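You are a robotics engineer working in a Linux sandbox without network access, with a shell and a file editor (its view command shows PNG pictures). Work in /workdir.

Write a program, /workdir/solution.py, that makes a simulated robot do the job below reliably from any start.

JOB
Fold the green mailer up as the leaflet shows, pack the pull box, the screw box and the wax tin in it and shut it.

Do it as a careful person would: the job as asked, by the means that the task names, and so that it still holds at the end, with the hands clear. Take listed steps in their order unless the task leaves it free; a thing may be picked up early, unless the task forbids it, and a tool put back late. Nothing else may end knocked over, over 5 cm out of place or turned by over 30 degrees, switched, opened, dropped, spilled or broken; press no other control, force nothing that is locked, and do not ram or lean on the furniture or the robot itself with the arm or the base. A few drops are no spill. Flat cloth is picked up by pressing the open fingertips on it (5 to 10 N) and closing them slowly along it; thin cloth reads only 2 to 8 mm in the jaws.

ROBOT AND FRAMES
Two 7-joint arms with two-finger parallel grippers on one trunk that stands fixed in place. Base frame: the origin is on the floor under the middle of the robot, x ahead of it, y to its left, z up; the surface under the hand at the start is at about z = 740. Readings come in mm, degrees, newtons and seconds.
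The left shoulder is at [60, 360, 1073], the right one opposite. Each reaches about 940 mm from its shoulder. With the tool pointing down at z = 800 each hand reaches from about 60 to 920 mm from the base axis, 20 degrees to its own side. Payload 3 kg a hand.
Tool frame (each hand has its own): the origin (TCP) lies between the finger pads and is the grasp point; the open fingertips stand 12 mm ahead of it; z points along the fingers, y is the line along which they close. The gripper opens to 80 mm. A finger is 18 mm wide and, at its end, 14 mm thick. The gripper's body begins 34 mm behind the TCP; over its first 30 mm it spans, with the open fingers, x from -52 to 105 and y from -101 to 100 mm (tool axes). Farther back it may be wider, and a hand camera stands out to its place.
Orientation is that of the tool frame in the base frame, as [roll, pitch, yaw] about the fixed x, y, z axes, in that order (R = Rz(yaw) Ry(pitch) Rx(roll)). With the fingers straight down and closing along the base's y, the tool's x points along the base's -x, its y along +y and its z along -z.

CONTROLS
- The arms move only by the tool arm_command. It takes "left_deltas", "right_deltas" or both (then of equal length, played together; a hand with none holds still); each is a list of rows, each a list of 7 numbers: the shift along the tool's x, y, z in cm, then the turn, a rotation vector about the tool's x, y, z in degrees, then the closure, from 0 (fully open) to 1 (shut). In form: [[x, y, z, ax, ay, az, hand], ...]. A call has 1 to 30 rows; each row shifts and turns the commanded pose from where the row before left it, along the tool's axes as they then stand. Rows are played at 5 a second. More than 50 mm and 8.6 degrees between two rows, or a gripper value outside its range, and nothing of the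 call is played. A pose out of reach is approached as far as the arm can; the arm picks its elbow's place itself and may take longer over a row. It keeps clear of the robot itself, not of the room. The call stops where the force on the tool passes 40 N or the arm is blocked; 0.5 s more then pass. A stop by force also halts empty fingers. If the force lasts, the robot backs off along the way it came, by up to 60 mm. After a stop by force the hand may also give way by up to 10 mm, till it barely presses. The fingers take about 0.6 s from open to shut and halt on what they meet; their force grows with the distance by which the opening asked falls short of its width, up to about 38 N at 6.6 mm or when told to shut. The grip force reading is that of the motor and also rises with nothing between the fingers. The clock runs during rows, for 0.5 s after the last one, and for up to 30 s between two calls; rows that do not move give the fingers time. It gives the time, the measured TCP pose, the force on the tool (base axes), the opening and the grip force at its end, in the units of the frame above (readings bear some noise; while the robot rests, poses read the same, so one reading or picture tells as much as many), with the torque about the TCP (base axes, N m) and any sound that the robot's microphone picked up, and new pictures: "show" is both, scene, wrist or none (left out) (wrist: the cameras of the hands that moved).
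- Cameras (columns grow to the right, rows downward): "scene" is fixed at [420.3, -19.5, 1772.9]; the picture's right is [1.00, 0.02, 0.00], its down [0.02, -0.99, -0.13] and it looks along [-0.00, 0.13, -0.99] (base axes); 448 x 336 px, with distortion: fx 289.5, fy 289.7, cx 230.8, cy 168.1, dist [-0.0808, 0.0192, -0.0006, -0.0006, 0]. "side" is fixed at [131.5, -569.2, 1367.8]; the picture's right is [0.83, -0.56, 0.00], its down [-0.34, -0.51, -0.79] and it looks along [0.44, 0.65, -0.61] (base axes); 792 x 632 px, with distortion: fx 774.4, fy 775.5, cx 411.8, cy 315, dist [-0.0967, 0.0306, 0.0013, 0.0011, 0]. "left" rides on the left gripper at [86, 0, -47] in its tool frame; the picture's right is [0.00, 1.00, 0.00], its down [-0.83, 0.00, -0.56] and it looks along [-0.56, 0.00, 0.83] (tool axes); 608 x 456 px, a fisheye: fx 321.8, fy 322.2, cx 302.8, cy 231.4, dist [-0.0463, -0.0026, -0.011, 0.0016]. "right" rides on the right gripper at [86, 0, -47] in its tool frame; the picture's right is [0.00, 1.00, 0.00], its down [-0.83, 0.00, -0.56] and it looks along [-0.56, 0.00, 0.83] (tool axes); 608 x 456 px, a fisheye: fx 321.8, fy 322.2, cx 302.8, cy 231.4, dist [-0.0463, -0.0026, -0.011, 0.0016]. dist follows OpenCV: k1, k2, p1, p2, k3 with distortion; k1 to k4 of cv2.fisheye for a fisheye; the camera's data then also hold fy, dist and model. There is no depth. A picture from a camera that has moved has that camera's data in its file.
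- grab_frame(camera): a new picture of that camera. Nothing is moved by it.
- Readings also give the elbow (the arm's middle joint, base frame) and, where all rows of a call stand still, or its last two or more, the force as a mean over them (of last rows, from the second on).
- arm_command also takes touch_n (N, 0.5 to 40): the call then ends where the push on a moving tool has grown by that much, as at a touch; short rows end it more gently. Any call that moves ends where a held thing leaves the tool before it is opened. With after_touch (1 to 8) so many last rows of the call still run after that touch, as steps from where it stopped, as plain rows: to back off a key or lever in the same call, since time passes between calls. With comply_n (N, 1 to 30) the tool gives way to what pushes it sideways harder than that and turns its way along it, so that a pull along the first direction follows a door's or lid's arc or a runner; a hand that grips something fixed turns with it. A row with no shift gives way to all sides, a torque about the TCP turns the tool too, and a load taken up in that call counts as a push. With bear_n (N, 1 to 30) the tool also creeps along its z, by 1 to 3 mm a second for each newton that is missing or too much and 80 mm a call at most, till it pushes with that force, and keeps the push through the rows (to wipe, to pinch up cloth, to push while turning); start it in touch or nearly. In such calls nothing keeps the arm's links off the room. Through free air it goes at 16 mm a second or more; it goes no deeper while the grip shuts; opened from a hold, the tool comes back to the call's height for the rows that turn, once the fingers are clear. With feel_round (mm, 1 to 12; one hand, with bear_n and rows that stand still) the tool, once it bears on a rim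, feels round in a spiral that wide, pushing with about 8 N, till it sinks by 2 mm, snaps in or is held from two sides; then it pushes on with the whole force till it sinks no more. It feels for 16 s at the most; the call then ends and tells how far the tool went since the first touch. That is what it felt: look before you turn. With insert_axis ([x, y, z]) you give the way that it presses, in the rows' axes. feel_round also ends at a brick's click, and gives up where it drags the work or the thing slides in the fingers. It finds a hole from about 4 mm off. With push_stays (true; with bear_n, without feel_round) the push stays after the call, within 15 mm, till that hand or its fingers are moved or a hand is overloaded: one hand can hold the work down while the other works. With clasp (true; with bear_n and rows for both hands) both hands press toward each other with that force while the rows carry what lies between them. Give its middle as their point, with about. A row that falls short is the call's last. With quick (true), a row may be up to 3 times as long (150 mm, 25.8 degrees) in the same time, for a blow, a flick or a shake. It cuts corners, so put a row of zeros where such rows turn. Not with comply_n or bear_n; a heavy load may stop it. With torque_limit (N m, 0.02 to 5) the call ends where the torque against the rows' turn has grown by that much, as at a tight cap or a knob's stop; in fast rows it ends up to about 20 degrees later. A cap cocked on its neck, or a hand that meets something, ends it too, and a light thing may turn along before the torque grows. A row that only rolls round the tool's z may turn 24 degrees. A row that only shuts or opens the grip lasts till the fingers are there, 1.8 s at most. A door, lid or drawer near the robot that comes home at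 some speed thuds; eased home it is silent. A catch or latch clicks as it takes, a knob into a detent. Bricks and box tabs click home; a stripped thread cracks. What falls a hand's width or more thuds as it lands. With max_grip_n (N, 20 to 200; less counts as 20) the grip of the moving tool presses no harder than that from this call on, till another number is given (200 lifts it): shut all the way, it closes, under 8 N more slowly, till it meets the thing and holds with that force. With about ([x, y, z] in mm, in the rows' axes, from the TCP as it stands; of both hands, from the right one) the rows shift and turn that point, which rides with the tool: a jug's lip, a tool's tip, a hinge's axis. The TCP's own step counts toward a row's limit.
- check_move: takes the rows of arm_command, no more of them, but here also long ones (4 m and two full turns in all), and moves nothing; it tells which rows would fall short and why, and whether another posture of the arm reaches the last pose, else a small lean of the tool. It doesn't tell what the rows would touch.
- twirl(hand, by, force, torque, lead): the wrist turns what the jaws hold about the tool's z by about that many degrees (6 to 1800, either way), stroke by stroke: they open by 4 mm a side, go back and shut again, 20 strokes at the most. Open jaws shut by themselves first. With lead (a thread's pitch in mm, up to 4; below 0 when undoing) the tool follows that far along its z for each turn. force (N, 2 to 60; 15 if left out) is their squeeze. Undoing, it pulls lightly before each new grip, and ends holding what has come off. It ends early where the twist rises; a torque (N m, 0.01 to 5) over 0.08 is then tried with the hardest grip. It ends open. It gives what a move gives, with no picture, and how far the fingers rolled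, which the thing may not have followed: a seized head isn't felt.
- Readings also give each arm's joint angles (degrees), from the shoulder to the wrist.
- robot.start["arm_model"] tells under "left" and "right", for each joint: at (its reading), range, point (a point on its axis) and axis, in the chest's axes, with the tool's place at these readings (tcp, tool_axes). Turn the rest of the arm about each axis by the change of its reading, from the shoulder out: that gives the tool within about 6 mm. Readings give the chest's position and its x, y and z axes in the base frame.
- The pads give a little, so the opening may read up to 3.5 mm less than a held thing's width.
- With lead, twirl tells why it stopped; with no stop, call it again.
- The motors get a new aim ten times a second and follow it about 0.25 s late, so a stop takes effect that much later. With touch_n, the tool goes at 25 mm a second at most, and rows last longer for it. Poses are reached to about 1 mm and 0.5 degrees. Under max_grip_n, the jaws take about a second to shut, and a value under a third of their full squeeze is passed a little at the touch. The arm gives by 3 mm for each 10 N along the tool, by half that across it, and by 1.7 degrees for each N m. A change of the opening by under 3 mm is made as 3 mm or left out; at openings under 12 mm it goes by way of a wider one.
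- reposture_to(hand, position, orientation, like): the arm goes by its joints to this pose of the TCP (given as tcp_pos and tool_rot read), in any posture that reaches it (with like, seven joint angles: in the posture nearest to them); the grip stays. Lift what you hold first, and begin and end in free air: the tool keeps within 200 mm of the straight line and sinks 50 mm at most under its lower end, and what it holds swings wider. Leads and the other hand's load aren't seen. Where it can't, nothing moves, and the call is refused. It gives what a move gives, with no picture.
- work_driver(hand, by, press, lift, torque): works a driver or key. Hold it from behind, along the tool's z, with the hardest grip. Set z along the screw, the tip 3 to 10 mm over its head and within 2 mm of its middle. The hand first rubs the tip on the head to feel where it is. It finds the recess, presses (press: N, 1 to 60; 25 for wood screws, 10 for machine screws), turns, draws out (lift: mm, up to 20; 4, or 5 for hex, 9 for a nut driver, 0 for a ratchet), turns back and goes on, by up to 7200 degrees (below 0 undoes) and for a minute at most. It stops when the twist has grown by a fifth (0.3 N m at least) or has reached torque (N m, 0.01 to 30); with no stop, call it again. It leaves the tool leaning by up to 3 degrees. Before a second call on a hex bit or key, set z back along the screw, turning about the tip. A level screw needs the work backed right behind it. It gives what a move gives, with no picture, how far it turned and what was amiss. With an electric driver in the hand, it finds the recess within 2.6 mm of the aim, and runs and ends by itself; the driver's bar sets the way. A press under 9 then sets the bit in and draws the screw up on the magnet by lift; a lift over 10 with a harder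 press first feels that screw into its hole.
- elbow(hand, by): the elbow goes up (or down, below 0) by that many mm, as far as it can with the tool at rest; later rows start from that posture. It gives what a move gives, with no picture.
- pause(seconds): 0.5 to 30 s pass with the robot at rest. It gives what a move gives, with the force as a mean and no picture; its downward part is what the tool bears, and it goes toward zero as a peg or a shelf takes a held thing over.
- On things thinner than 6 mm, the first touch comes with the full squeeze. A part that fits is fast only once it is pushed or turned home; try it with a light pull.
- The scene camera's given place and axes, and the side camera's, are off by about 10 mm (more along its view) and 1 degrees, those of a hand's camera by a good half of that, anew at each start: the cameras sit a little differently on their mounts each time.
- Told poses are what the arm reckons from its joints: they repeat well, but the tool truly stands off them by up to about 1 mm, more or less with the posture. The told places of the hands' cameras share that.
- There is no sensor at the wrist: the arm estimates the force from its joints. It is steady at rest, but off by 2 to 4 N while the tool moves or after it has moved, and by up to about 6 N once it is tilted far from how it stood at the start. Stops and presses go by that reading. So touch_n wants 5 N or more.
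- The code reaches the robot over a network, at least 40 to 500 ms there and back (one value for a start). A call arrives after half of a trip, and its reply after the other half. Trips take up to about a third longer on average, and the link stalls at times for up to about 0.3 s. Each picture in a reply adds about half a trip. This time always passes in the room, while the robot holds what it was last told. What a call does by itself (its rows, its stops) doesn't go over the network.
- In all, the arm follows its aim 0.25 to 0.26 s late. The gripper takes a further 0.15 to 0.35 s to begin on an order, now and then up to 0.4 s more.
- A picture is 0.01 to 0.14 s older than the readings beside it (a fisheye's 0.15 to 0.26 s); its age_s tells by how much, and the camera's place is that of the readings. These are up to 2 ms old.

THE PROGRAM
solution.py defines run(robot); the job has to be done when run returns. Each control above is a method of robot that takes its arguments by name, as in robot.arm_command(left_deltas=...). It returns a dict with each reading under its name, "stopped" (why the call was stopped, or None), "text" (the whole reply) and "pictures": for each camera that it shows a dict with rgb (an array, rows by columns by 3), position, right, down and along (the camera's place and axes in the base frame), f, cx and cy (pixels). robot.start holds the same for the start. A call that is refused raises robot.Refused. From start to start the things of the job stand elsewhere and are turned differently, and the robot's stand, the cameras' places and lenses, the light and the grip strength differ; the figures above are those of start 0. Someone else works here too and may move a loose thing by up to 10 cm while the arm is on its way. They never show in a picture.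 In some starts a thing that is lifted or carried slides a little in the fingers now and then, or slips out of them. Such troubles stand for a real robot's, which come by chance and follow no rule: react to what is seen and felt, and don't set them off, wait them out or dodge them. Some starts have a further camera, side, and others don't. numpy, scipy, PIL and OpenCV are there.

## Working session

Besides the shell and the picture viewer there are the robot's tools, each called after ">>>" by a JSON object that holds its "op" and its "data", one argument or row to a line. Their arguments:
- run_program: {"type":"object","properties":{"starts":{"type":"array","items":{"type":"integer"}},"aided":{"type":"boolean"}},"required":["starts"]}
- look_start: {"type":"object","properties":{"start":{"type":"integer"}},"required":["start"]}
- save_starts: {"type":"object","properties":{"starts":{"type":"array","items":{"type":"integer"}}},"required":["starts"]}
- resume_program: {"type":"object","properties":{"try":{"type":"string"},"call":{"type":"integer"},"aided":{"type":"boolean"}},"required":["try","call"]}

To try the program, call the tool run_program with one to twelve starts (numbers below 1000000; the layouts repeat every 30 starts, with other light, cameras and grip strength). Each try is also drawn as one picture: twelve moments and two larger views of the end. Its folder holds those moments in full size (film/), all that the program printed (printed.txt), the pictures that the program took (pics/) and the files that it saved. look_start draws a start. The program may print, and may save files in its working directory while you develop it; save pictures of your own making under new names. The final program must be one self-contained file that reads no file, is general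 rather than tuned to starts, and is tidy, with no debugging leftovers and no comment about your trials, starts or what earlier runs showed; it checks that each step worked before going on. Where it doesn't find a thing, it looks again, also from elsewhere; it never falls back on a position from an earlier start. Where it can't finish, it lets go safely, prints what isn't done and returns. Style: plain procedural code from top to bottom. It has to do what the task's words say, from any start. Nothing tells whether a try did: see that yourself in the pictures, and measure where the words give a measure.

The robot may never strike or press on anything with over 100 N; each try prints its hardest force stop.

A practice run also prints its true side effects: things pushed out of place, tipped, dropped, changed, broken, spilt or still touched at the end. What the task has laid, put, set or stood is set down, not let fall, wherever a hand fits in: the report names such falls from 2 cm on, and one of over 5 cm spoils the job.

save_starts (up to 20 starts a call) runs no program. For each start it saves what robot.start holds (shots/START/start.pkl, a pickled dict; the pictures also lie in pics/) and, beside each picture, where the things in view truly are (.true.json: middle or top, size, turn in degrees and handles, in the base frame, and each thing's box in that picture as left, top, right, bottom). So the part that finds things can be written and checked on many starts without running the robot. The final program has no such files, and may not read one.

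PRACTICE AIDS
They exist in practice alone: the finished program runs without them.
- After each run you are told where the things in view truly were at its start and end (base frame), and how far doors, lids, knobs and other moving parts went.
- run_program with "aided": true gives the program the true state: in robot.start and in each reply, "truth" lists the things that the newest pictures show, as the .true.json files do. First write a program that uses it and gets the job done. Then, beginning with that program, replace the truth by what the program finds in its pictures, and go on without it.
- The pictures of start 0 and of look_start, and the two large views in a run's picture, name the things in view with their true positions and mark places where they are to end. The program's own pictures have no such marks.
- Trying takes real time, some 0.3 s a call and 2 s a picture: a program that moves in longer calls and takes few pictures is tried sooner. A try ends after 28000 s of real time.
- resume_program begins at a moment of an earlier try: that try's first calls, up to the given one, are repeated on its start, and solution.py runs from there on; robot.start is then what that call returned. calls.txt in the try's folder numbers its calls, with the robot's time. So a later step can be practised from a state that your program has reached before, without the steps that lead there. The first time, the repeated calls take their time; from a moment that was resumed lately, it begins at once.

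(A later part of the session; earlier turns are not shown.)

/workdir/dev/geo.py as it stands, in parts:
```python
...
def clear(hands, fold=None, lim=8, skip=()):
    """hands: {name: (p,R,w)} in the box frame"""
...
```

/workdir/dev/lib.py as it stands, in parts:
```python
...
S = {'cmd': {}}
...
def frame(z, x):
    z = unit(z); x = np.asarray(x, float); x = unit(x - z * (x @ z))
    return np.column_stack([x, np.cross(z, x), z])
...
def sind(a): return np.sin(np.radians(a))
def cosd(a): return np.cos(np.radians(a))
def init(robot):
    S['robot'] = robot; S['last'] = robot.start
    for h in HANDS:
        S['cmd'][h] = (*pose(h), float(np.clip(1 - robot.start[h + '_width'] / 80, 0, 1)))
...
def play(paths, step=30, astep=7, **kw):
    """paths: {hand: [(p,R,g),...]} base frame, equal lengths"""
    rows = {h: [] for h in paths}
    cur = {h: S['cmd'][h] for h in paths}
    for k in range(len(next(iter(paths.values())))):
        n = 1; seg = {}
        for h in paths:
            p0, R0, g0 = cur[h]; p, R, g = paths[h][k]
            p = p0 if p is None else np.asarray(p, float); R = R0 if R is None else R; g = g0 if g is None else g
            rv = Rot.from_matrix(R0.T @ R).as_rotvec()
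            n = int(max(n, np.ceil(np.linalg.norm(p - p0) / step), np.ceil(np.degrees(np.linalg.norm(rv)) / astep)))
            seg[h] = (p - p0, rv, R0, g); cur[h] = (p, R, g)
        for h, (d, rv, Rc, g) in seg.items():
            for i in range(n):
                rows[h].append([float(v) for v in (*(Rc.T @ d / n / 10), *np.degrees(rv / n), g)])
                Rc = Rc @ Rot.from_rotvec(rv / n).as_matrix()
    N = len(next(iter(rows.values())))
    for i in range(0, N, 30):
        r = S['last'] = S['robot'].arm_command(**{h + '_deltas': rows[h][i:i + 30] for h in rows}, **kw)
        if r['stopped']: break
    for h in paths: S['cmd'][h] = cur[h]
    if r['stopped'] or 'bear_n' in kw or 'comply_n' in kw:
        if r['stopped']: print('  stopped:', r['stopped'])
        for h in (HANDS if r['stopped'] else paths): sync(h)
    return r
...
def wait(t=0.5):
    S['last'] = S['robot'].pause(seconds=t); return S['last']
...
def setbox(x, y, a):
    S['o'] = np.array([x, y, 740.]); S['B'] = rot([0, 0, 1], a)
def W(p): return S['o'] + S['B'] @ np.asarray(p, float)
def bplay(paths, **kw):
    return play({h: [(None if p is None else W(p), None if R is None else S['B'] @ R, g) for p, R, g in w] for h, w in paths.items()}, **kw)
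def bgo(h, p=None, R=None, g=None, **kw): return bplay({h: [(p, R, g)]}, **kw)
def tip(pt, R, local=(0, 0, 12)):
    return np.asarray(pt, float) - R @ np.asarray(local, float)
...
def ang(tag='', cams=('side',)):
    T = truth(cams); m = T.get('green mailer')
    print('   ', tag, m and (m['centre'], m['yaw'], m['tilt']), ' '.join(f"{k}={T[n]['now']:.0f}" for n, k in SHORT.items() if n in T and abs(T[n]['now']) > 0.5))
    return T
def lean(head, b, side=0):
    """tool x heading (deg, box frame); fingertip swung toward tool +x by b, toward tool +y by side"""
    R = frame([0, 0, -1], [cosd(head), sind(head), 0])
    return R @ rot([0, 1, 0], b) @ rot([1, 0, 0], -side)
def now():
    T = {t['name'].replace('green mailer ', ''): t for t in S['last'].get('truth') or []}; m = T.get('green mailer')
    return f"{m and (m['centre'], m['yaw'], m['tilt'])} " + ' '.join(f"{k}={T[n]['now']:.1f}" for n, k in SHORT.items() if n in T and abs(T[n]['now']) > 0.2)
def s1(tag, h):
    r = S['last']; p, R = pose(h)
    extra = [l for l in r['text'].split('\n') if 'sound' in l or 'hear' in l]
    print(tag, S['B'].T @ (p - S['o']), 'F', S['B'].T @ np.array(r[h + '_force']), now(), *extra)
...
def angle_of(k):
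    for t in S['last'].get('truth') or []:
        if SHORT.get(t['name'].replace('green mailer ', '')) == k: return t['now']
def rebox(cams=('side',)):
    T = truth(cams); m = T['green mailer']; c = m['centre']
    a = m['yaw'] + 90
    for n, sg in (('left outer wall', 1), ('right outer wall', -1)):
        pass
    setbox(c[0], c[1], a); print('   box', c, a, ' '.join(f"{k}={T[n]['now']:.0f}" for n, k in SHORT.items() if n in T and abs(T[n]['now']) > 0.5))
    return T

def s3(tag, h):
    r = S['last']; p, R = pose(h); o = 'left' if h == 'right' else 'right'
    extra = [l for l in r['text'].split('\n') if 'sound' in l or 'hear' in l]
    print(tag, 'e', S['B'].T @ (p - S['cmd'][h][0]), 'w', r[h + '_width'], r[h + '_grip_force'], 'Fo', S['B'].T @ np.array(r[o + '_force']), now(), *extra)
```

View /workdir/runs/021_start2/film.png

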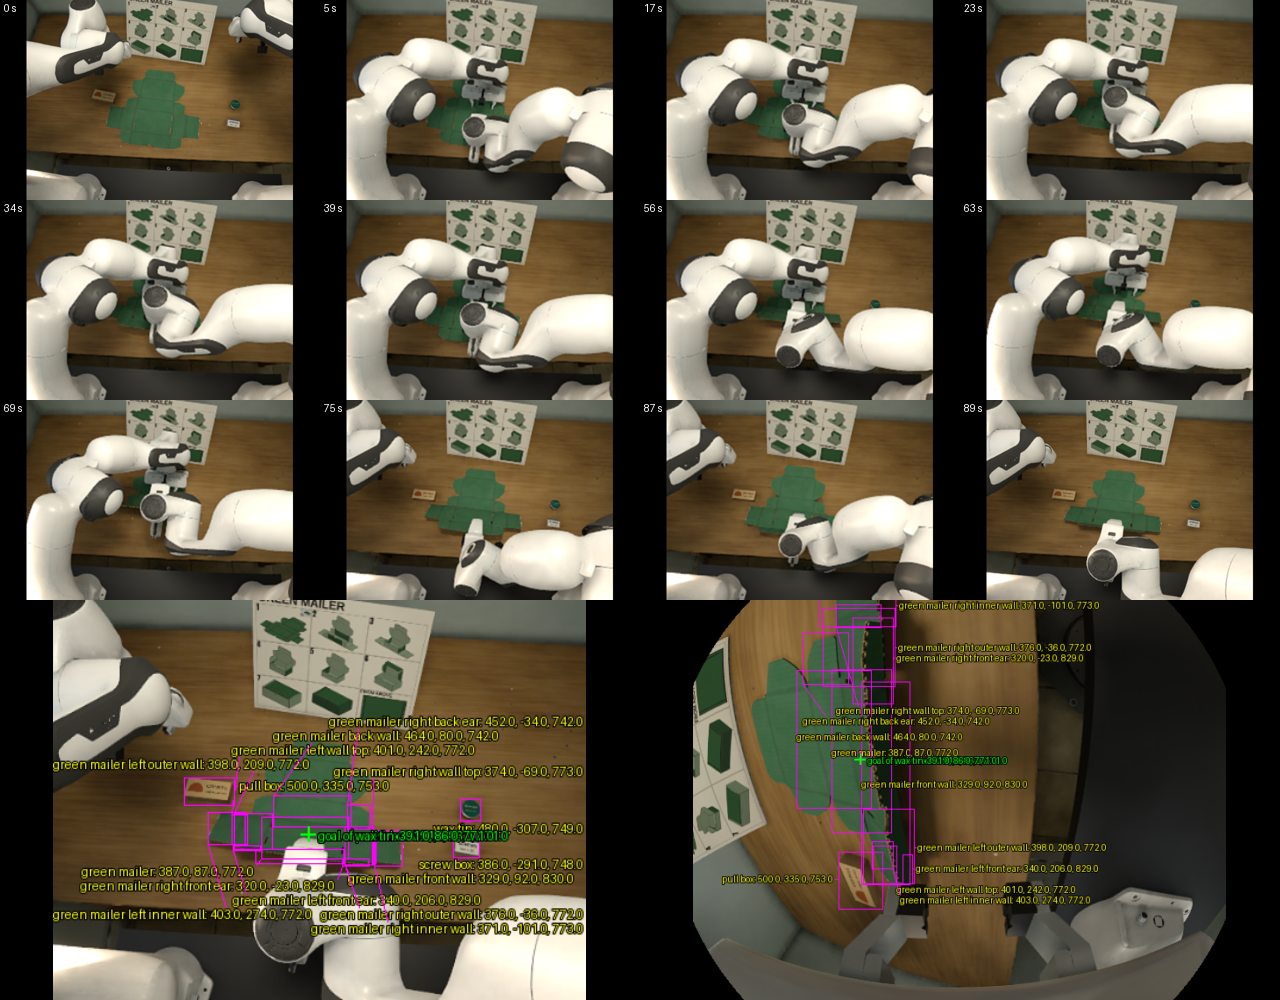

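```bash
cd /workdir; python - <<'EOF'
s=open('dev/lib.py').read()
s=s.replace("""        if r['stopped']: break
    for h in paths: S""","""        odd = [l for l in r['text'].split('\\n') if not l.startswith(('left_', 'right_', 'time_s', 'chest', 'truth')) and l.strip()]
        if odd and S.get('odd', 1): print('  TEXT', ' '.join(odd)[:300])
        if r['stopped']: break
    for h in paths: S""")
open('dev/lib.py','w').write(s)
EOF
cat > /tmp/run.py <<'EOF'
def run(robot):
    init(robot); setbox(378.3, 87.5, -5)
    RL = lean(180, 42); T = (-9, 0, 12)
    RR = lean(180, -30); V = -45
    bplay({'right': [([-170, V, 150], RR, 1.)], 'left': [(tip([60, 45, 150], RL, T), RL, .1)]})
    bgo('left', tip([38, 45, 25], RL, T)); bgo('left', tip([38, 45, 8], RL, T), step=4); bgo('left', tip([38, 45, -2], RL, T), step=1.5); s1('hold', 'left'); rebox()
    S['odd'] = 0
    def at(a, r=46):
        n = np.array([-sind(a), 0, -cosd(a)]); d = np.array([-cosd(a), 0, sind(a)])
        E = min([(-9, 0, 12), (9, 0, 12)], key=lambda e: n @ RR @ e)
        return tip(np.array([-56.5, V, 1.5]) + r * d + 1.5 * n, RR, E), RR, None
    bgo('right', tip([-135, V, 40], RR, T)); bgo('right', *at(30), step=10)
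    out = []
    def arc(a0, a1): bplay({'right': [at(a) for a in np.linspace(a0, a1, int(abs(a1 - a0) / 8) + 2)[1:]]}, step=10)
    for amax, dwell in ((90, 0), (90, 15), (90, 0), (120, 0), (140, 0), (160, 0), (172, 0), (172, 15), (182, 0)):
        arc(30, amax)
        if dwell: wait(dwell)
        m = angle_of('FW'); f = S['B'].T @ np.array(S['last']['right_force'])
        arc(amax, 30); a = angle_of('FW'); wait(3)
        print(amax, dwell, 'max', m, 'F', f, 'rest', a, angle_of('FW'))
    ang()
EOF
cat dev/lib.py /tmp/run.py > solution.py
```

```text
(no output)
```

>>> {"op": "resume_program", "data": {
  "try": "021_start2",
  "call": 35,
  "aided": true
}}

```text
start 2: the program ran to its end; ended at 229 s after 37 calls; force stops 0; side effects: mailer is still touched; mailer back is still touched; mailer left side is still touched; picture: runs/022_start2/film.png
truly, at the start (base frame, mm): green mailer middle [380.0, 88.0, 741.0], turned -95.0 degrees; pull box middle [494.0, 335.0, 753.0], turned -100.0 degrees; green mailer inside top [384.0, 88.0, 743.0], turned -95.0 degrees; screw box middle [386.0, -291.0, 748.0], turned -98.0 degrees; wax tin middle [480.0, -307.0, 749.0], turned -96.0 degrees; green mailer left lid wing middle [560.0, 176.0, 741.0], turned to 0.0 degrees (shut 90.0, open 0.0); green mailer left back ear middle [474.0, 195.0, 741.0], turned to 0.0 degrees (shut 90.0, open 0.0); green mailer left inner wall middle [396.0, 276.0, 741.0], turned to 0.0 degrees (shut 90.0, open 0.0); green mailer left wall top middle [394.0, 244.0, 741.0], turned to 0.0 degrees (shut 90.0, open 0.0); green mailer left outer wall middle [391.0, 211.0, 741.0], turned to -0.0 degrees (shut 90.0, open 0.0); green mailer lid middle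 [550.0, 73.0, 741.0], turned to -0.0 degrees (shut 90.0, open 0.0); green mailer back wall middle [466.0, 81.0, 741.0], turned to -0.0 degrees (shut 90.0, open 0.0); green mailer tuck flap middle [630.0, 66.0, 741.0], turned to -0.0 degrees (shut 90.0, open 0.0); green mailer left front ear middle [306.0, 210.0, 741.0], turned to -0.0 degrees (shut 90.0, open 0.0); green mailer right lid wing middle [541.0, -30.0, 741.0], turned to 0.0 degrees (shut 90.0, open 0.0); mailer leaflet middle [824.0, 32.0, 873.0], turned -97.0 degrees
truly, at the end (base frame, mm): green mailer middle [395.0, 80.0, 741.0], turned -86.0 degrees; pull box middle [500.0, 335.0, 753.0], turned -94.0 degrees; green mailer inside top [399.0, 80.0, 743.0], turned -86.0 degrees; screw box middle [386.0, -291.0, 748.0], turned -98.0 degrees; wax tin middle [480.0, -307.0, 749.0], turned -96.0 degrees; green mailer back wall middle [480.0, 86.0, 750.0], turned to 16.2 degrees (shut 90.0, open 0.0); green mailer front wall middle [340.0, 76.0, 771.0], turned to 91.6 degrees (shut 90.0, open 0.0); green mailer left back ear middle [470.0, 201.0, 749.0], turned to 0.0 degrees (shut 90.0, open 0.0); green mailer left outer wall middle [386.0, 203.0, 742.0], turned to 0.1 degrees (shut 90.0, open 0.0); green mailer right front ear middle [334.0, -36.0, 770.0], turned to -32.5 degrees (shut 90.0, open 0.0); green mailer left wall top middle [384.0, 236.0, 742.0], turned to -0.1 degrees (shut 90.0, open 0.0); green mailer left front ear middle [318.0, 186.0, 770.0], turned to -32.5 degrees (shut 90.0, open 0.0); green mailer lid middle [561.0, 92.0, 773.0], turned to -0.4 degrees (shut 90.0, open 0.0); green mailer left lid wing middle [554.0, 196.0, 773.0], turned to 0.1 degrees (shut 90.0, open 0.0);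 green mailer left inner wall middle [381.0, 268.0, 742.0], turned to -0.0 degrees (shut 90.0, open 0.0); green mailer right back ear middle [487.0, -28.0, 749.0], turned to 0.1 degrees (shut 90.0, open 0.0)
truly, parts that move: green mailer left lid wing turns from 90 (shut) to 0 (open) degrees: 0 at the start, 0 to 0.1 on the way, 0.1 at the end; green mailer left back ear turns from 90 (shut) to 0 (open) degrees: 0 at the start, 0 to 0.1 on the way, 0 at the end; green mailer left inner wall turns from 90 (shut) to 0 (open) degrees: 0 at the start, -0.1 to 0 on the way, -0 at the end; green mailer left wall top turns from 90 (shut) to 0 (open) degrees: 0 at the start, -0.2 to 0 on the way, -0.1 at the end; green mailer left outer wall turns from 90 (shut) to 0 (open) degrees: -0 at the start, -0.3 to 1.2 on the way, 0.1 at the end; green mailer lid turns from 90 (shut) to 0 (open) degrees: -0 at the start, -0.4 to 4.2 on the way, -0.4 at the end; green mailer back wall turns from 90 (shut) to 0 (open) degrees: -0 at the start, -0 to 77.5 on the way, 16.2 at the end; green mailer tuck flap turns from 90 (shut) to 0 (open) degrees: -0 at the start, -0 to -0 on the way, 0 at the end
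  TEXT left joints allow a turn about the tool's z of: [280.0, -110.0] right joints allow a turn about the tool's z of: [60.0, -330.0]
  TEXT left joints allow a turn about the tool's z of: [270.0, -130.0]
  TEXT left joints allow a turn about the tool's z of: [270.0, -130.0]
  TEXT left joints allow a turn about the tool's z of: [270.0, -130.0]
hold [40.9 45.3 17.9] F [-5.9  3.9 19.3] ([377.0, 88.0, 741.0], -95.0, 0) FW=38.1 BW=14.2 Low=0.4
   box [377.0, 88.0, 741.0] -5.0 FW=38 BW=14
90 0 max 77.0 F [-3.8  0.8 -3.4] rest 40.0 40.0
90 15 max 77.1 F [-4.   1.2 -2.9] rest 42.7 42.7
90 0 max 77.8 F [-3.8  2.3 -1.7] rest 42.8 42.8
120 0 max 113.3 F [-3.1  0.3  0.8] rest 56.3 56.3
140 0 max 134.9 F [-1.8  1.1  5.3] rest 67.8 67.8
160 0 max 143.5 F [-9.3  0.4  8.3] rest 75.8 75.8
172 0 max 146.8 F [-8.7 -3.3 17. ] rest 80.2 80.2
172 15 max 151.3 F [-4.4 -2.8 13.7] rest 90.4 90.4
182 0 max 154.9 F [-0.5 -3.7 33.1] rest 91.6 91.6
     ([395.0, 80.0, 741.0], -86.0, 0) FW=92 BW=16 Lfe=-32 Rfe=-32
```

```bash
cd /workdir; python - <<'EOF'
s=open('dev/lib.py').read()
s=s.replace("('left_', 'right_', 'time_s', 'chest', 'truth')","('left_', 'right_', 'time_s', 'chest', 'truth', 'left joints', 'right joints')")
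open('dev/lib.py','w').write(s)
s=open('/tmp/run.py').read()
s=s.replace("((90, 0), (90, 15), (90, 0), (120, 0), (140, 0), (160, 0), (172, 0), (172, 15), (182, 0))","((90, 0), (122, 0), (122, 1), (122, 1), (122, 2), (122, 4))")
s=s.replace("        if dwell: wait(dwell)\n","        print(now())\n        for i in range(dwell): wait(30)\n")
s=s.replace("    ang()","    wait(30); wait(30); ang()")
open('/tmp/run.py','w').write(s)
EOF
cat dev/lib.py /tmp/run.py > solution.py
```

```text
(no output)
```

>>> {"op": "resume_program", "data": {
  "try": "021_start2",
  "call": 35,
  "aided": true
}}

```text
start 2: the program ran to its end; ended at 466 s after 36 calls; force stops 0; side effects: mailer is still touched; mailer back is still touched; mailer left side is still touched; picture: runs/023_start2/film.png
truly, at the start (base frame, mm): green mailer middle [380.0, 88.0, 741.0], turned -95.0 degrees; pull box middle [494.0, 335.0, 753.0], turned -100.0 degrees; green mailer inside top [384.0, 88.0, 743.0], turned -95.0 degrees; screw box middle [386.0, -291.0, 748.0], turned -98.0 degrees; wax tin middle [480.0, -307.0, 749.0], turned -96.0 degrees; green mailer left lid wing middle [560.0, 176.0, 741.0], turned to 0.0 degrees (shut 90.0, open 0.0); green mailer left back ear middle [474.0, 195.0, 741.0], turned to 0.0 degrees (shut 90.0, open 0.0); green mailer left inner wall middle [396.0, 276.0, 741.0], turned to 0.0 degrees (shut 90.0, open 0.0); green mailer left wall top middle [394.0, 244.0, 741.0], turned to 0.0 degrees (shut 90.0, open 0.0); green mailer left outer wall middle [391.0, 211.0, 741.0], turned to -0.0 degrees (shut 90.0, open 0.0); green mailer lid middle [550.0, 73.0, 741.0], turned to -0.0 degrees (shut 90.0, open 0.0); green mailer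 back wall middle [466.0, 81.0, 741.0], turned to -0.0 degrees (shut 90.0, open 0.0); green mailer tuck flap middle [630.0, 66.0, 741.0], turned to -0.0 degrees (shut 90.0, open 0.0); green mailer left front ear middle [306.0, 210.0, 741.0], turned to -0.0 degrees (shut 90.0, open 0.0); green mailer right lid wing middle [541.0, -30.0, 741.0], turned to 0.0 degrees (shut 90.0, open 0.0); mailer leaflet middle [824.0, 32.0, 873.0], turned -97.0 degrees
truly, at the end (base frame, mm): green mailer middle [380.0, 86.0, 741.0], turned -94.0 degrees; pull box middle [500.0, 335.0, 753.0], turned -94.0 degrees; green mailer inside top [384.0, 86.0, 743.0], turned -94.0 degrees; screw box middle [386.0, -291.0, 748.0], turned -98.0 degrees; wax tin middle [480.0, -307.0, 749.0], turned -96.0 degrees; green mailer back wall middle [465.0, 80.0, 749.0], turned to 14.6 degrees (shut 90.0, open 0.0); green mailer front wall middle [313.0, 91.0, 769.0], turned to 68.9 degrees (shut 90.0, open 0.0); green mailer left back ear middle [473.0, 194.0, 749.0], turned to 0.0 degrees (shut 90.0, open 0.0); green mailer right front ear middle [305.0, -23.0, 768.0], turned to 0.0 degrees (shut 90.0, open 0.0); green mailer left outer wall middle [390.0, 209.0, 742.0], turned to 0.1 degrees (shut 90.0, open 0.0); green mailer left wall top middle [392.0, 241.0, 742.0], turned to -0.2 degrees (shut 90.0, open 0.0); green mailer left front ear middle [323.0, 206.0, 768.0], turned to 0.0 degrees (shut 90.0, open 0.0); green mailer lid middle [547.0, 73.0, 770.0], turned to -0.1 degrees (shut 90.0, open 0.0); green mailer left lid wing middle [555.0, 177.0, 770.0], turned to 0.1 degrees (shut 90.0, open 0.0); green mailer right outer wall middle [371.0, -37.0, 742.0], turned to 0.4 degrees (shut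 90.0, open 0.0); green mailer left inner wall middle [395.0, 274.0, 742.0], turned to -0.1 degrees (shut 90.0, open 0.0)
truly, parts that move: green mailer left lid wing turns from 90 (shut) to 0 (open) degrees: 0 at the start, 0 to 0.1 on the way, 0.1 at the end; green mailer left back ear turns from 90 (shut) to 0 (open) degrees: 0 at the start, 0 to 0.1 on the way, 0 at the end; green mailer left inner wall turns from 90 (shut) to 0 (open) degrees: 0 at the start, -0.1 to 0 on the way, -0.1 at the end; green mailer left wall top turns from 90 (shut) to 0 (open) degrees: 0 at the start, -0.2 to 0 on the way, -0.2 at the end; green mailer left outer wall turns from 90 (shut) to 0 (open) degrees: -0 at the start, -0 to 1.1 on the way, 0.1 at the end; green mailer lid turns from 90 (shut) to 0 (open) degrees: -0 at the start, -0.1 to 0.3 on the way, -0.1 at the end; green mailer back wall turns from 90 (shut) to 0 (open) degrees: -0 at the start, -0 to 32 on the way, 14.6 at the end; green mailer tuck flap turns from 90 (shut) to 0 (open) degrees: -0 at the start, -0 to -0 on the way, -0 at the end
hold [40.8 45.4 17.9] F [-5.5  3.9 19.2] ([377.0, 88.0, 741.0], -95.0, 0) FW=38.1 BW=14.2 Low=0.4
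   box [377.0, 88.0, 741.0] -5.0 FW=38 BW=14
([379.0, 87.0, 745.0], -94.0, 3) FW=79.9 BW=18.3 Low=1.1 Row=0.8
90 0 max 79.9 F [-3.6  1.  -2.8] rest 40.8 40.8
([379.0, 86.0, 741.0], -94.0, 0) FW=117.6 BW=14.3 Low=0.6 Row=0.7
122 0 max 117.6 F [-1.  -0.9  0.9] rest 58.4 58.4
([379.0, 86.0, 741.0], -94.0, 0) FW=116.9 BW=14.4 Low=0.4 Row=0.7
122 1 max 117.0 F [-2.  -0.6  3. ] rest 68.9 68.9
([380.0, 86.0, 741.0], -95.0, 0) FW=117.2 BW=14.5 Low=0.4 Row=0.7
122 1 max 116.8 F [-0.3  0.5 -1.2] rest 68.9 68.9
([380.0, 86.0, 741.0], -95.0, 0) FW=116.8 BW=14.5 Low=0.3 Row=0.7
122 2 max 116.3 F [-0.5  2.   0.6] rest 68.9 68.9
([380.0, 86.0, 741.0], -94.0, 0) FW=116.6 BW=14.6 Low=0.3 Row=0.6
122 4 max 115.8 F [-1.9  0.3 -0.1] rest 68.9 68.9
     ([380.0, 86.0, 741.0], -94.0, 0) FW=69 BW=15
```

```bash
cd /workdir; cat > dev/a.py <<'EOF'
T = (-9, 0, 12)
def RW(a, sv): return frame([cosd(a), 0, -sind(a)], [0, sv, 0])
def stage_a(H, L, sv):
    RH = lean(180, 42); V = 62 * sv; VH = 45 * sv
    s = np.sign(RW(90, sv)[:, 1] @ [-1, 0, 0]); w0 = 76; A = (0, s * w0 / 2, 12); RR = RW(87.5, sv)
    bplay({H: [(tip([78, VH, 120], RH, T), RH, 0.1), (tip([78, VH, 10], RH, T), RH, None)],
           L: [(tip([-124, V, 150], RR, A), RR, 1 - w0 / 80), (tip([-124, V, 10], RR, A), RR, None)]})
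    bgo(H, tip([78, VH, -2], RH, T), step=1.5)
    I = 6.3
    def at(a, i, dz=0):
        r = 171 - i
        return tip([56.5 - r * cosd(a), V, .6 + r * sind(a) + 6 * min(a / 12, 1) * cosd(a) + dz], RR, A) + [6 * min(a / 12, 1) * sind(a), 0, 0], RR, None
    bplay({L: [at(0, -6, .7), at(0, I, .7)]}, step=2); s3('push', L)
    bplay({L: [at(0, I, -3)]}, step=1.5)
    bplay({L: [at(b, I - b / 60) for b in range(1, 44, 3)]}, step=4); s3('lift', L)
    wait(5)
    bplay({L: [at(b, I - b / 60) for b in range(40, 27, -3)] + [at(20, 3), at(14, 2), at(14, -25)]}, step=6); s3('off', L)
    a = angle_of('BW') or 0
    if a < 8: return False
    w1 = 40; A1 = (0, s * w1 / 2, 0)
    def fork(a, r=171, ra=45): return tip([56.5 - r * cosd(a), V, 1.5 + r * sind(a)], RW(ra, sv), A1), RW(ra, sv), 1 - w1 / 80
    bplay({L: [fork(a - 3, 200), fork(a - 3, 168)] + [fork(b, 168, max(45, b)) for b in range(20, 51, 5)]}, step=15); s3('fork', L)
    def grip(a, r=159, g=None): return np.array([56.5 - r * cosd(a), V, 1.5 + r * sind(a)]), RW(a, sv), g
    bplay({L: [grip(55), grip(55, g=1.)]}, step=10); wait(); s3('grip', L)
    bplay({H: [(tip([78, VH, 15], RH, T), RH, None)]}, step=3)
    bplay({H: [(tip([150, VH, 90], RH, T), RH, None), (tip([200, -150 * sv, 150], RH, T), RH, None)]})
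    setbox(420, 0, 0)
    bplay({L: [grip(55)]}, step=15); s3('moved', L)
    RS = lean(180 - 90 * sv, 42)
    bplay({H: [(tip([180, -45 * sv, 100], RS, T), RS, .17), (tip([180, -45 * sv, 10], RS, T), RS, None)]}); bgo(H, tip([180, -45 * sv, -1.5], RS, T), step=1.5); s1('hold', H)
    bplay({L: [grip(b, 158.5) for b in range(60, 106, 5)]}, step=15); s3('105', L)
    bplay({H: [(tip([180, -45 * sv, 15], RS, T), RS, None)]}, step=3)
    bplay({H: [(tip([200, -300 * sv, 150], RS, T), RS, None)]}); s3('free', L)
    for a0, a1 in ((110, 125), (130, 135), (140, 145)):
        bplay({L: [grip(b, 158.5) for b in range(a0, a1 + 1, 5)]}, step=15); s3(f'{a1}', L); print(S['B'].T @ np.array(S['last'][L + '_force']))
    wait(25); s3('dwell', L)
    bplay({L: [grip(b, 159.5) for b in range(140, 84, -5)]}, step=15); s3('85', L)
    def fold(b, a, dz=0):
        hinge = np.array([56.5 - 113 * cosd(b), V, 1.5 + 113 * sind(b) + dz])
        return hinge + 46 * np.array([-cosd(a), 0, sind(a)]), RW(a, sv), None
    bplay({L: [grip(b, 159.5) for b in range(80, 54, -5)]}, step=15); s3('55', L)
    bplay({L: [fold(b, 55) for b in range(50, -1, -5)]}, step=15); s3('flat', L)
    bplay({L: [fold(0, 90, -1)]}, step=5, astep=3); s3('F90', L); ang()
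    return True
EOF
cat > /tmp/run.py <<'EOF'
def run(robot):
    init(robot); rebox(); stage_a('left', 'right', -1)
EOF
cat dev/lib.py dev/a.py /tmp/run.py > solution.py
```

```text
(no output)
```

>>> {"op": "run_program", "data": {
  "starts": [2],
  "aided": true
}}

```text
start 2: the program ran to its end; ended at 101 s after 29 calls; force stops 0; side effects: mailer front is still touched; picture: runs/024_start2/film.png
truly, at the start (base frame, mm): green mailer middle [380.0, 88.0, 741.0], turned -95.0 degrees; pull box middle [494.0, 335.0, 753.0], turned -100.0 degrees; green mailer inside top [384.0, 88.0, 743.0], turned -95.0 degrees; screw box middle [386.0, -291.0, 748.0], turned -98.0 degrees; wax tin middle [480.0, -307.0, 749.0], turned -96.0 degrees; green mailer left lid wing middle [560.0, 176.0, 741.0], turned to 0.0 degrees (shut 90.0, open 0.0); green mailer left back ear middle [474.0, 195.0, 741.0], turned to 0.0 degrees (shut 90.0, open 0.0); green mailer left inner wall middle [396.0, 276.0, 741.0], turned to 0.0 degrees (shut 90.0, open 0.0); green mailer left wall top middle [394.0, 244.0, 741.0], turned to 0.0 degrees (shut 90.0, open 0.0); green mailer left outer wall middle [391.0, 211.0, 741.0], turned to -0.0 degrees (shut 90.0, open 0.0); green mailer lid middle [550.0, 73.0, 741.0], turned to -0.0 degrees (shut 90.0, open 0.0); green mailer back wall middle [466.0, 81.0, 741.0], turned to -0.0 degrees (shut 90.0, open 0.0); green mailer tuck flap middle [630.0, 66.0, 741.0], turned to -0.0 degrees (shut 90.0, open 0.0); green mailer left front ear middle [306.0, 210.0, 741.0], turned to -0.0 degrees (shut 90.0, open 0.0); green mailer right lid wing middle [541.0, -30.0, 741.0], turned to 0.0 degrees (shut 90.0, open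 0.0); mailer leaflet middle [824.0, 32.0, 873.0], turned -97.0 degrees
truly, at the end (base frame, mm): green mailer middle [429.0, 2.0, 742.0], turned -90.0 degrees; pull box middle [498.0, 335.0, 753.0], turned -96.0 degrees; green mailer inside top [433.0, 2.0, 743.0], turned -90.0 degrees; screw box middle [386.0, -291.0, 748.0], turned -98.0 degrees; wax tin middle [480.0, -307.0, 749.0], turned -96.0 degrees; green mailer right front ear middle [370.0, -113.0, 769.0], turned to 0.0 degrees (shut 90.0, open 0.0); green mailer front wall middle [370.0, 2.0, 771.0], turned to 83.9 degrees (shut 90.0, open 0.0); green mailer right outer wall middle [429.0, -121.0, 742.0], turned to 0.5 degrees (shut 90.0, open 0.0); green mailer right wall top middle [429.0, -154.0, 742.0], turned to -0.0 degrees (shut 90.0, open 0.0); green mailer right back ear middle [495.0, -113.0, 768.0], turned to 0.2 degrees (shut 90.0, open 0.0); green mailer back wall middle [496.0, 2.0, 769.0], turned to 69.5 degrees (shut 90.0, open 0.0); green mailer right inner wall middle [429.0, -186.0, 742.0], turned to -0.0 degrees (shut 90.0, open 0.0); green mailer right lid wing middle [525.0, -102.0, 849.0], turned to 0.3 degrees (shut 90.0, open 0.0); green mailer lid middle [526.0, 1.0, 848.0], turned to 0.3 degrees (shut 90.0, open 0.0); green mailer left front ear middle [370.0, 117.0, 769.0], turned to -1.3 degrees (shut 90.0, open 0.0); green mailer left outer wall middle [430.0, 125.0, 742.0], turned to 0.1 degrees (shut 90.0, open 0.0)
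truly, parts that move: green mailer left lid wing turns from 90 (shut) to 0 (open) degrees: 0 at the start, 0 to 0.2 on the way, 0.2 at the end; green mailer left back ear turns from 90 (shut) to 0 (open) degrees: 0 at the start, 0 to 0.1 on the way, 0.1 at the end; green mailer left inner wall turns from 90 (shut) to 0 (open) degrees: 0 at the start, -0.1 to 0 on the way, -0.1 at the end; green mailer left wall top turns from 90 (shut) to 0 (open) degrees: 0 at the start, -0.2 to 0 on the way, -0.2 at the end; green mailer left outer wall turns from 90 (shut) to 0 (open) degrees: -0 at the start, -1.7 to 2.2 on the way, 0.1 at the end; green mailer lid turns from 90 (shut) to 0 (open) degrees: -0 at the start, -0 to 12.7 on the way, 0.3 at the end; green mailer back wall turns from 90 (shut) to 0 (open) degrees: -0 at the start, -0 to 139.5 on the way, 69.5 at the end; green mailer tuck flap turns from 90 (shut) to 0 (open) degrees: -0 at the start, -0 to 0.4 on the way, 0.3 at the end
   box [380.0, 88.0, 741.0] -5.0 
push e [-2.5  0.1 -0.3] w 77.1 4.0 Fo [ 0.5  2.6 12.2] ([383.0, 88.0, 742.0], -95.0, 0) 
lift e [-2.4  0.4  1.1] w 77.1 3.8 Fo [ 3.3  2.6 10.7] ([398.0, 86.0, 779.0], -95.0, 41) FW=7.0 BW=40.7 LID=0.4 Row=1.4
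off e [ 0.2  0.  -0.2] w 76.0 0.1 Fo [ 1.9  2.9 10.9] ([386.0, 87.0, 757.0], -95.0, 16) FW=1.1 BW=15.9 LID=0.4 Row=2.0
fork e [ 0.3  0.  -0.1] w 40.2 0.4 Fo [ 1.5  3.7 12.5] ([403.0, 86.0, 784.0], -95.0, 48) FW=3.4 BW=47.9 LID=0.4 Row=2.0
grip e [-3.3  0.5  3.7] w 2.5 33.0 Fo [ 2.5  3.2 10.5] ([407.0, 86.0, 787.0], -95.0, 53) FW=2.6 BW=52.4 LID=0.4 Row=2.1
moved e [-0.4  0.   0.1] w 2.5 33.1 Fo [ 1.3 -0.5 -0.1] ([455.0, 0.0, 788.0], -90.0, 46) FW=8.3 BW=40.8 Row=0.9
hold [180.3  46.6  18. ] F [-2.8  3.7 11.3] ([455.0, 0.0, 788.0], -90.0, 46) FW=8.1 BW=40.0 LID=5.8 TF=0.4 Row=0.9
105 e [ 1.6  0.8 10.9] w 2.7 33.1 Fo [0.9 2.5 9.8] ([499.0, 0.0, 798.0], -90.0, 94) FW=12.6 BW=94.4 TF=0.4 Low=0.3 Row=1.0
free e [ 3.9  1.5 10.8] w 2.7 32.8 Fo [ 1.5  1.2 -1.7] ([499.0, 1.0, 798.0], -89.0, 96) FW=9.2 BW=96.4 Lfe=-1.4
125 e [-0.4  0.8  1.3] w 2.7 33.2 Fo [ 0.6  1.3 -0.1] ([499.0, 0.0, 786.0], -90.0, 129) FW=-3.4 BW=128.9 LID=0.5 TF=0.4 Lfe=-1.4
[3.1 0.  4.4]
135 e [0.6 0.5 2.3] w 2.7 32.9 Fo [0.6 1.6 0.2] ([507.0, 0.0, 782.0], -89.0, 139) FW=-2.4 BW=136.0 LID=2.8 TF=0.4 Lfe=-1.4 Rbe=-0.5 Row=-0.5
[1.3 1.1 6.5]
  TEXT the right wrist leant on something, up to 7 N
145 e [-2.  -0.4  4.2] w 2.7 32.7 Fo [ 0.   2.1 -0.6] ([509.0, -1.0, 782.0], -90.0, 152) FW=-3.4 BW=138.9 LID=12.7 TF=0.4 Lfe=-1.4 Rbe=-2.2 Row=-1.9 Rwg=0.3
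[ 4.8  0.3 10.4]
dwell e [-2.5 -0.7  4.1] w 2.7 33.0 Fo [0.3 2.1 0.1] ([508.0, -1.0, 782.0], -90.0, 152) FW=-3.3 BW=139.5 LID=11.9 TF=0.3 Lfe=-1.3 Rbe=-3.4 Row=-1.9 Rwg=0.3
85 e [0.5 0.1 7.5] w 2.7 32.9 Fo [0.3 1.6 0.6] ([465.0, 0.0, 798.0], -90.0, 93) FW=-7.3 BW=92.9 LID=0.4 Lfe=-1.3 Low=-0.8 Row=-0.8 Rwg=0.3
55 e [-1.2  0.1  0. ] w 2.5 32.8 Fo [-0.8  0.8  0.1] ([451.0, 0.0, 785.0], -90.0, 50) FW=4.6 BW=69.2 Lfe=-1.3 Row=0.3 Rwg=0.3
flat e [-0.9  0.2  2.9] w 3.2 33.5 Fo [-0.6  1.6  0.6] ([428.0, 0.0, 741.0], -90.0, 0) FW=48.9 BW=69.4 LID=0.3 Lfe=-1.3 Row=0.5 Rwg=0.3
F90 e [4.  1.7 7.9] w 3.2 33.2 Fo [0.8 1.4 1.3] ([429.0, 2.0, 741.0], -90.0, 0) FW=83.8 BW=69.5 LID=0.3 Lfe=-1.3 Row=0.5 Rwg=0.3
     ([429.0, 2.0, 741.0], -90.0, 0) FW=84 BW=70 Lfe=-1
```

```bash
cd /workdir; cat > dev/mock.py <<'EOF'
import numpy as np
from scipy.spatial.transform import Rotation as Rot
import geo
class Mock:
    class Refused(Exception): pass
    def __init__(s, S, poses, lim=6):
        s.S = S; s.P = {h: [np.array(p, float), R, g] for h, (p, R, g) in poses.items()}; s.t = 0; s.lim = lim; s.start = s.reply()
    def reply(s):
        r = {'time_s': round(s.t, 1), 'stopped': None, 'text': '', 'truth': []}
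        for h, (p, R, g) in s.P.items():
            r.update({h + '_tcp_pos': p.copy(), h + '_tool_rot': Rot.from_matrix(R).as_euler('xyz', degrees=True), h + '_force': [0, 0, 0], h + '_torque': [0, 0, 0], h + '_width': 80 * (1 - g), h + '_grip_force': 5})
        return r
    def pause(s, seconds): s.t += seconds; return s.reply()
    def grab_frame(s, camera): return s.reply()
    def arm_command(s, **kw):
        rows = {h: kw[h + '_deltas'] for h in s.P if h + '_deltas' in kw}; worst = {}
        for i in range(len(next(iter(rows.values())))):
            for h in rows:
                d = rows[h][i]; p, R, g = s.P[h]
                s.P[h] = [p + R @ np.array(d[:3]) * 10, R @ Rot.from_rotvec(np.radians(d[3:6])).as_matrix(), d[6]]
            s.t += .2
            B, o = s.S['B'], s.S['o']
            out = geo.clear({h: (B.T @ (p - o), B.T @ R, max(80 * (1 - g), 0)) for h, (p, R, g) in s.P.items()}, s.S.get('fold'), s.lim, s.S.get('skip', ()))
            for k, v in out.items():
                if v < worst.get(k, (99, 0))[0]: worst[k] = (v, i)
        if worst: print('      !', ' '.join(f'{k}={v:.0f}@{i}' for k, (v, i) in sorted(worst.items(), key=lambda kv: kv[1])[:7]))
        return s.reply()
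EOF
cat > dev/b.py <<'EOF'
def touch(P, n, R, c=(0, 0, 12), half=(9, 14)):
    """TCP place at which the fingertip face centred on c just touches the plane through P with normal n."""
    n = np.asarray(n, float); m = R.T @ n
    return np.asarray(P, float) + n * (1.5 + half[0] * abs(m[0]) + half[1] * abs(m[1])) - R @ np.asarray(c, float)
def fold(**k): S.setdefault('fold', {}).update(k)
def ears(K, s):
    k = 'L' if s > 0 else 'R'
    RS = lean(180 + 90 * s, 55)
    def be(e, r, w, R, **kw): return touch([56.5 - r * sind(e), s * (90 + r * cosd(e)), w], [cosd(e), s * sind(e), 0], R, **kw), R, None
    S['skip'] = (k + 'be', k + 'fe', 'FW')
    bplay({K: [(tip([100, s * 230, 120], RS), RS, 1.), (tip([100, s * 180, 40], RS), RS, 1.), (tip([100, s * 136, 38], RS), RS, 1.), (tip([60, s * 136, 38], RS), RS, 1.)]}, step=25); s3('behind', K)
    bplay({K: [be(e, 44, 38, RS) for e in range(20, 101, 10)]}, step=10); s3('be100', K); fold(**{k + 'be': 50})
    bplay({K: [be(e, 44, 38, RS) for e in (80, 60, 45)] + [(tip([30, s * 160, 45], RS), RS, None)]}, step=15); s3('released', K)
    w = 40; c = (0, -s * (w / 2 + 7), 12); RB = lean(180, -15, -22 * s)
    bplay({K: [(tip([-10, s * 170, 90], lean(180, 0, -22 * s), c), lean(180, 0, -22 * s), 1 - w / 80), (tip([25, s * 150, 32], RB, c), RB, None)]})
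    bplay({K: [be(e, 44, 30, RB, c=c, half=(9, 7)) for e in range(50, 151, 10)]}, step=10); s3('be150', K); wait(20); fold(**{k + 'be': 85})
    bplay({K: [be(e, 44, 30, RB, c=c, half=(9, 7)) for e in range(135, 59, -15)]}, step=15); s3('released', K)
    RF = lean(180, 0, -22 * s)
    def fe(e, r=42, w=42): return touch([-56.5 + r * sind(e), s * (90 + r * cosd(e)), w], [-cosd(e), s * sind(e), 0], RF, c, (9, 7)), RF, None
    bplay({K: [(tip([0, s * 165, 42], RF, c), RF, None), (tip([-75, s * 165, 42], RF, c), RF, None), fe(-10)]})
    bplay({K: [fe(e) for e in range(0, 146, 12)]}, step=10); s3('fe144', K); wait(20); fold(**{k + 'fe': 85})
    bplay({K: [fe(e) for e in range(135, 59, -15)] + [(tip([-20, s * 160, 80], RF, c), RF, None)]}, step=15); s3('released', K)
EOF
cat > /tmp/run.py <<'EOF'
def run(robot):
    init(robot); setbox(429, 2, 0); fold(FW=90, BW=90)
    V = -64; S['cmd']['right'] = (*S['cmd']['right'][:2], 1.)
    bgo('right', [-56.5 - 2, V, 1.5 + 54 - 1], RW(95, -1), step=3, astep=3); s3('hold', 'right')
    ears('left', 1)
    if 'Mock' not in str(robot): ang()
EOF
cat dev/lib.py dev/a.py dev/b.py /tmp/run.py > solution.py
cat > /tmp/dry.py <<'EOF'
import sys; sys.path[:0]=['/workdir','/workdir/dev']
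from solution import *; from mock import Mock
setbox(429,2,0)
run(Mock(S,{'left':(W([200,300,170]),lean(270,42),.17),'right':(W([-56.5,-64,54]),RW(90,-1),1.)}))
EOF
python /tmp/dry.py | cut -c1-200 | sed 's/ e \[.*//'
```

```text
      ! r.tip-/FW=-4@1 r.tip+/FW=-1@0 r.mid-/FW=1@0 r.mid+/FW=1@0 r.body/LID=4@1 r.body/Rwg=4@1
hold
      ! l.cam/Lwg=-7@12 r.body/LID=4@0 r.body/Rwg=4@0
behind
      ! l.body/Lwg=-8@9 l.cam/Lwg=-7@1 l.body/Lbe=-5@9 l.body/Lfe=-5@9 r.body/LID=4@0 r.body/Rwg=4@0
be100
      ! l.body/Lwg=-3@0 l.body/Lfe=1@0 r.body/LID=4@0 r.body/Rwg=4@0 l.cam/Lwg=5@4
released
      ! l.body/Lwg=-1@7 r.body/LID=4@0 r.body/Rwg=4@0
      ! l.block/Lwg=-7@12 l.body/Lbe=-4@12 l.cam/Lfe=1@12 l.tip+/Liw=2@2 l.tip+/Lwt=2@6 l.tip+/Low=2@7 r.body/LID=4@0
be150
      ! l.block/Lwg=-2@0 l.tip+/Low=2@0 l.tip+/Lwt=2@3 l.tip+/Liw=2@4 r.body/LID=4@0 r.body/Rwg=4@0
released
      ! r.body/LID=4@0 r.body/Rwg=4@0
      ! r.body/LID=4@0 r.body/Rwg=4@0
fe144
      ! r.body/LID=4@0 r.body/Rwg=4@0
released
```

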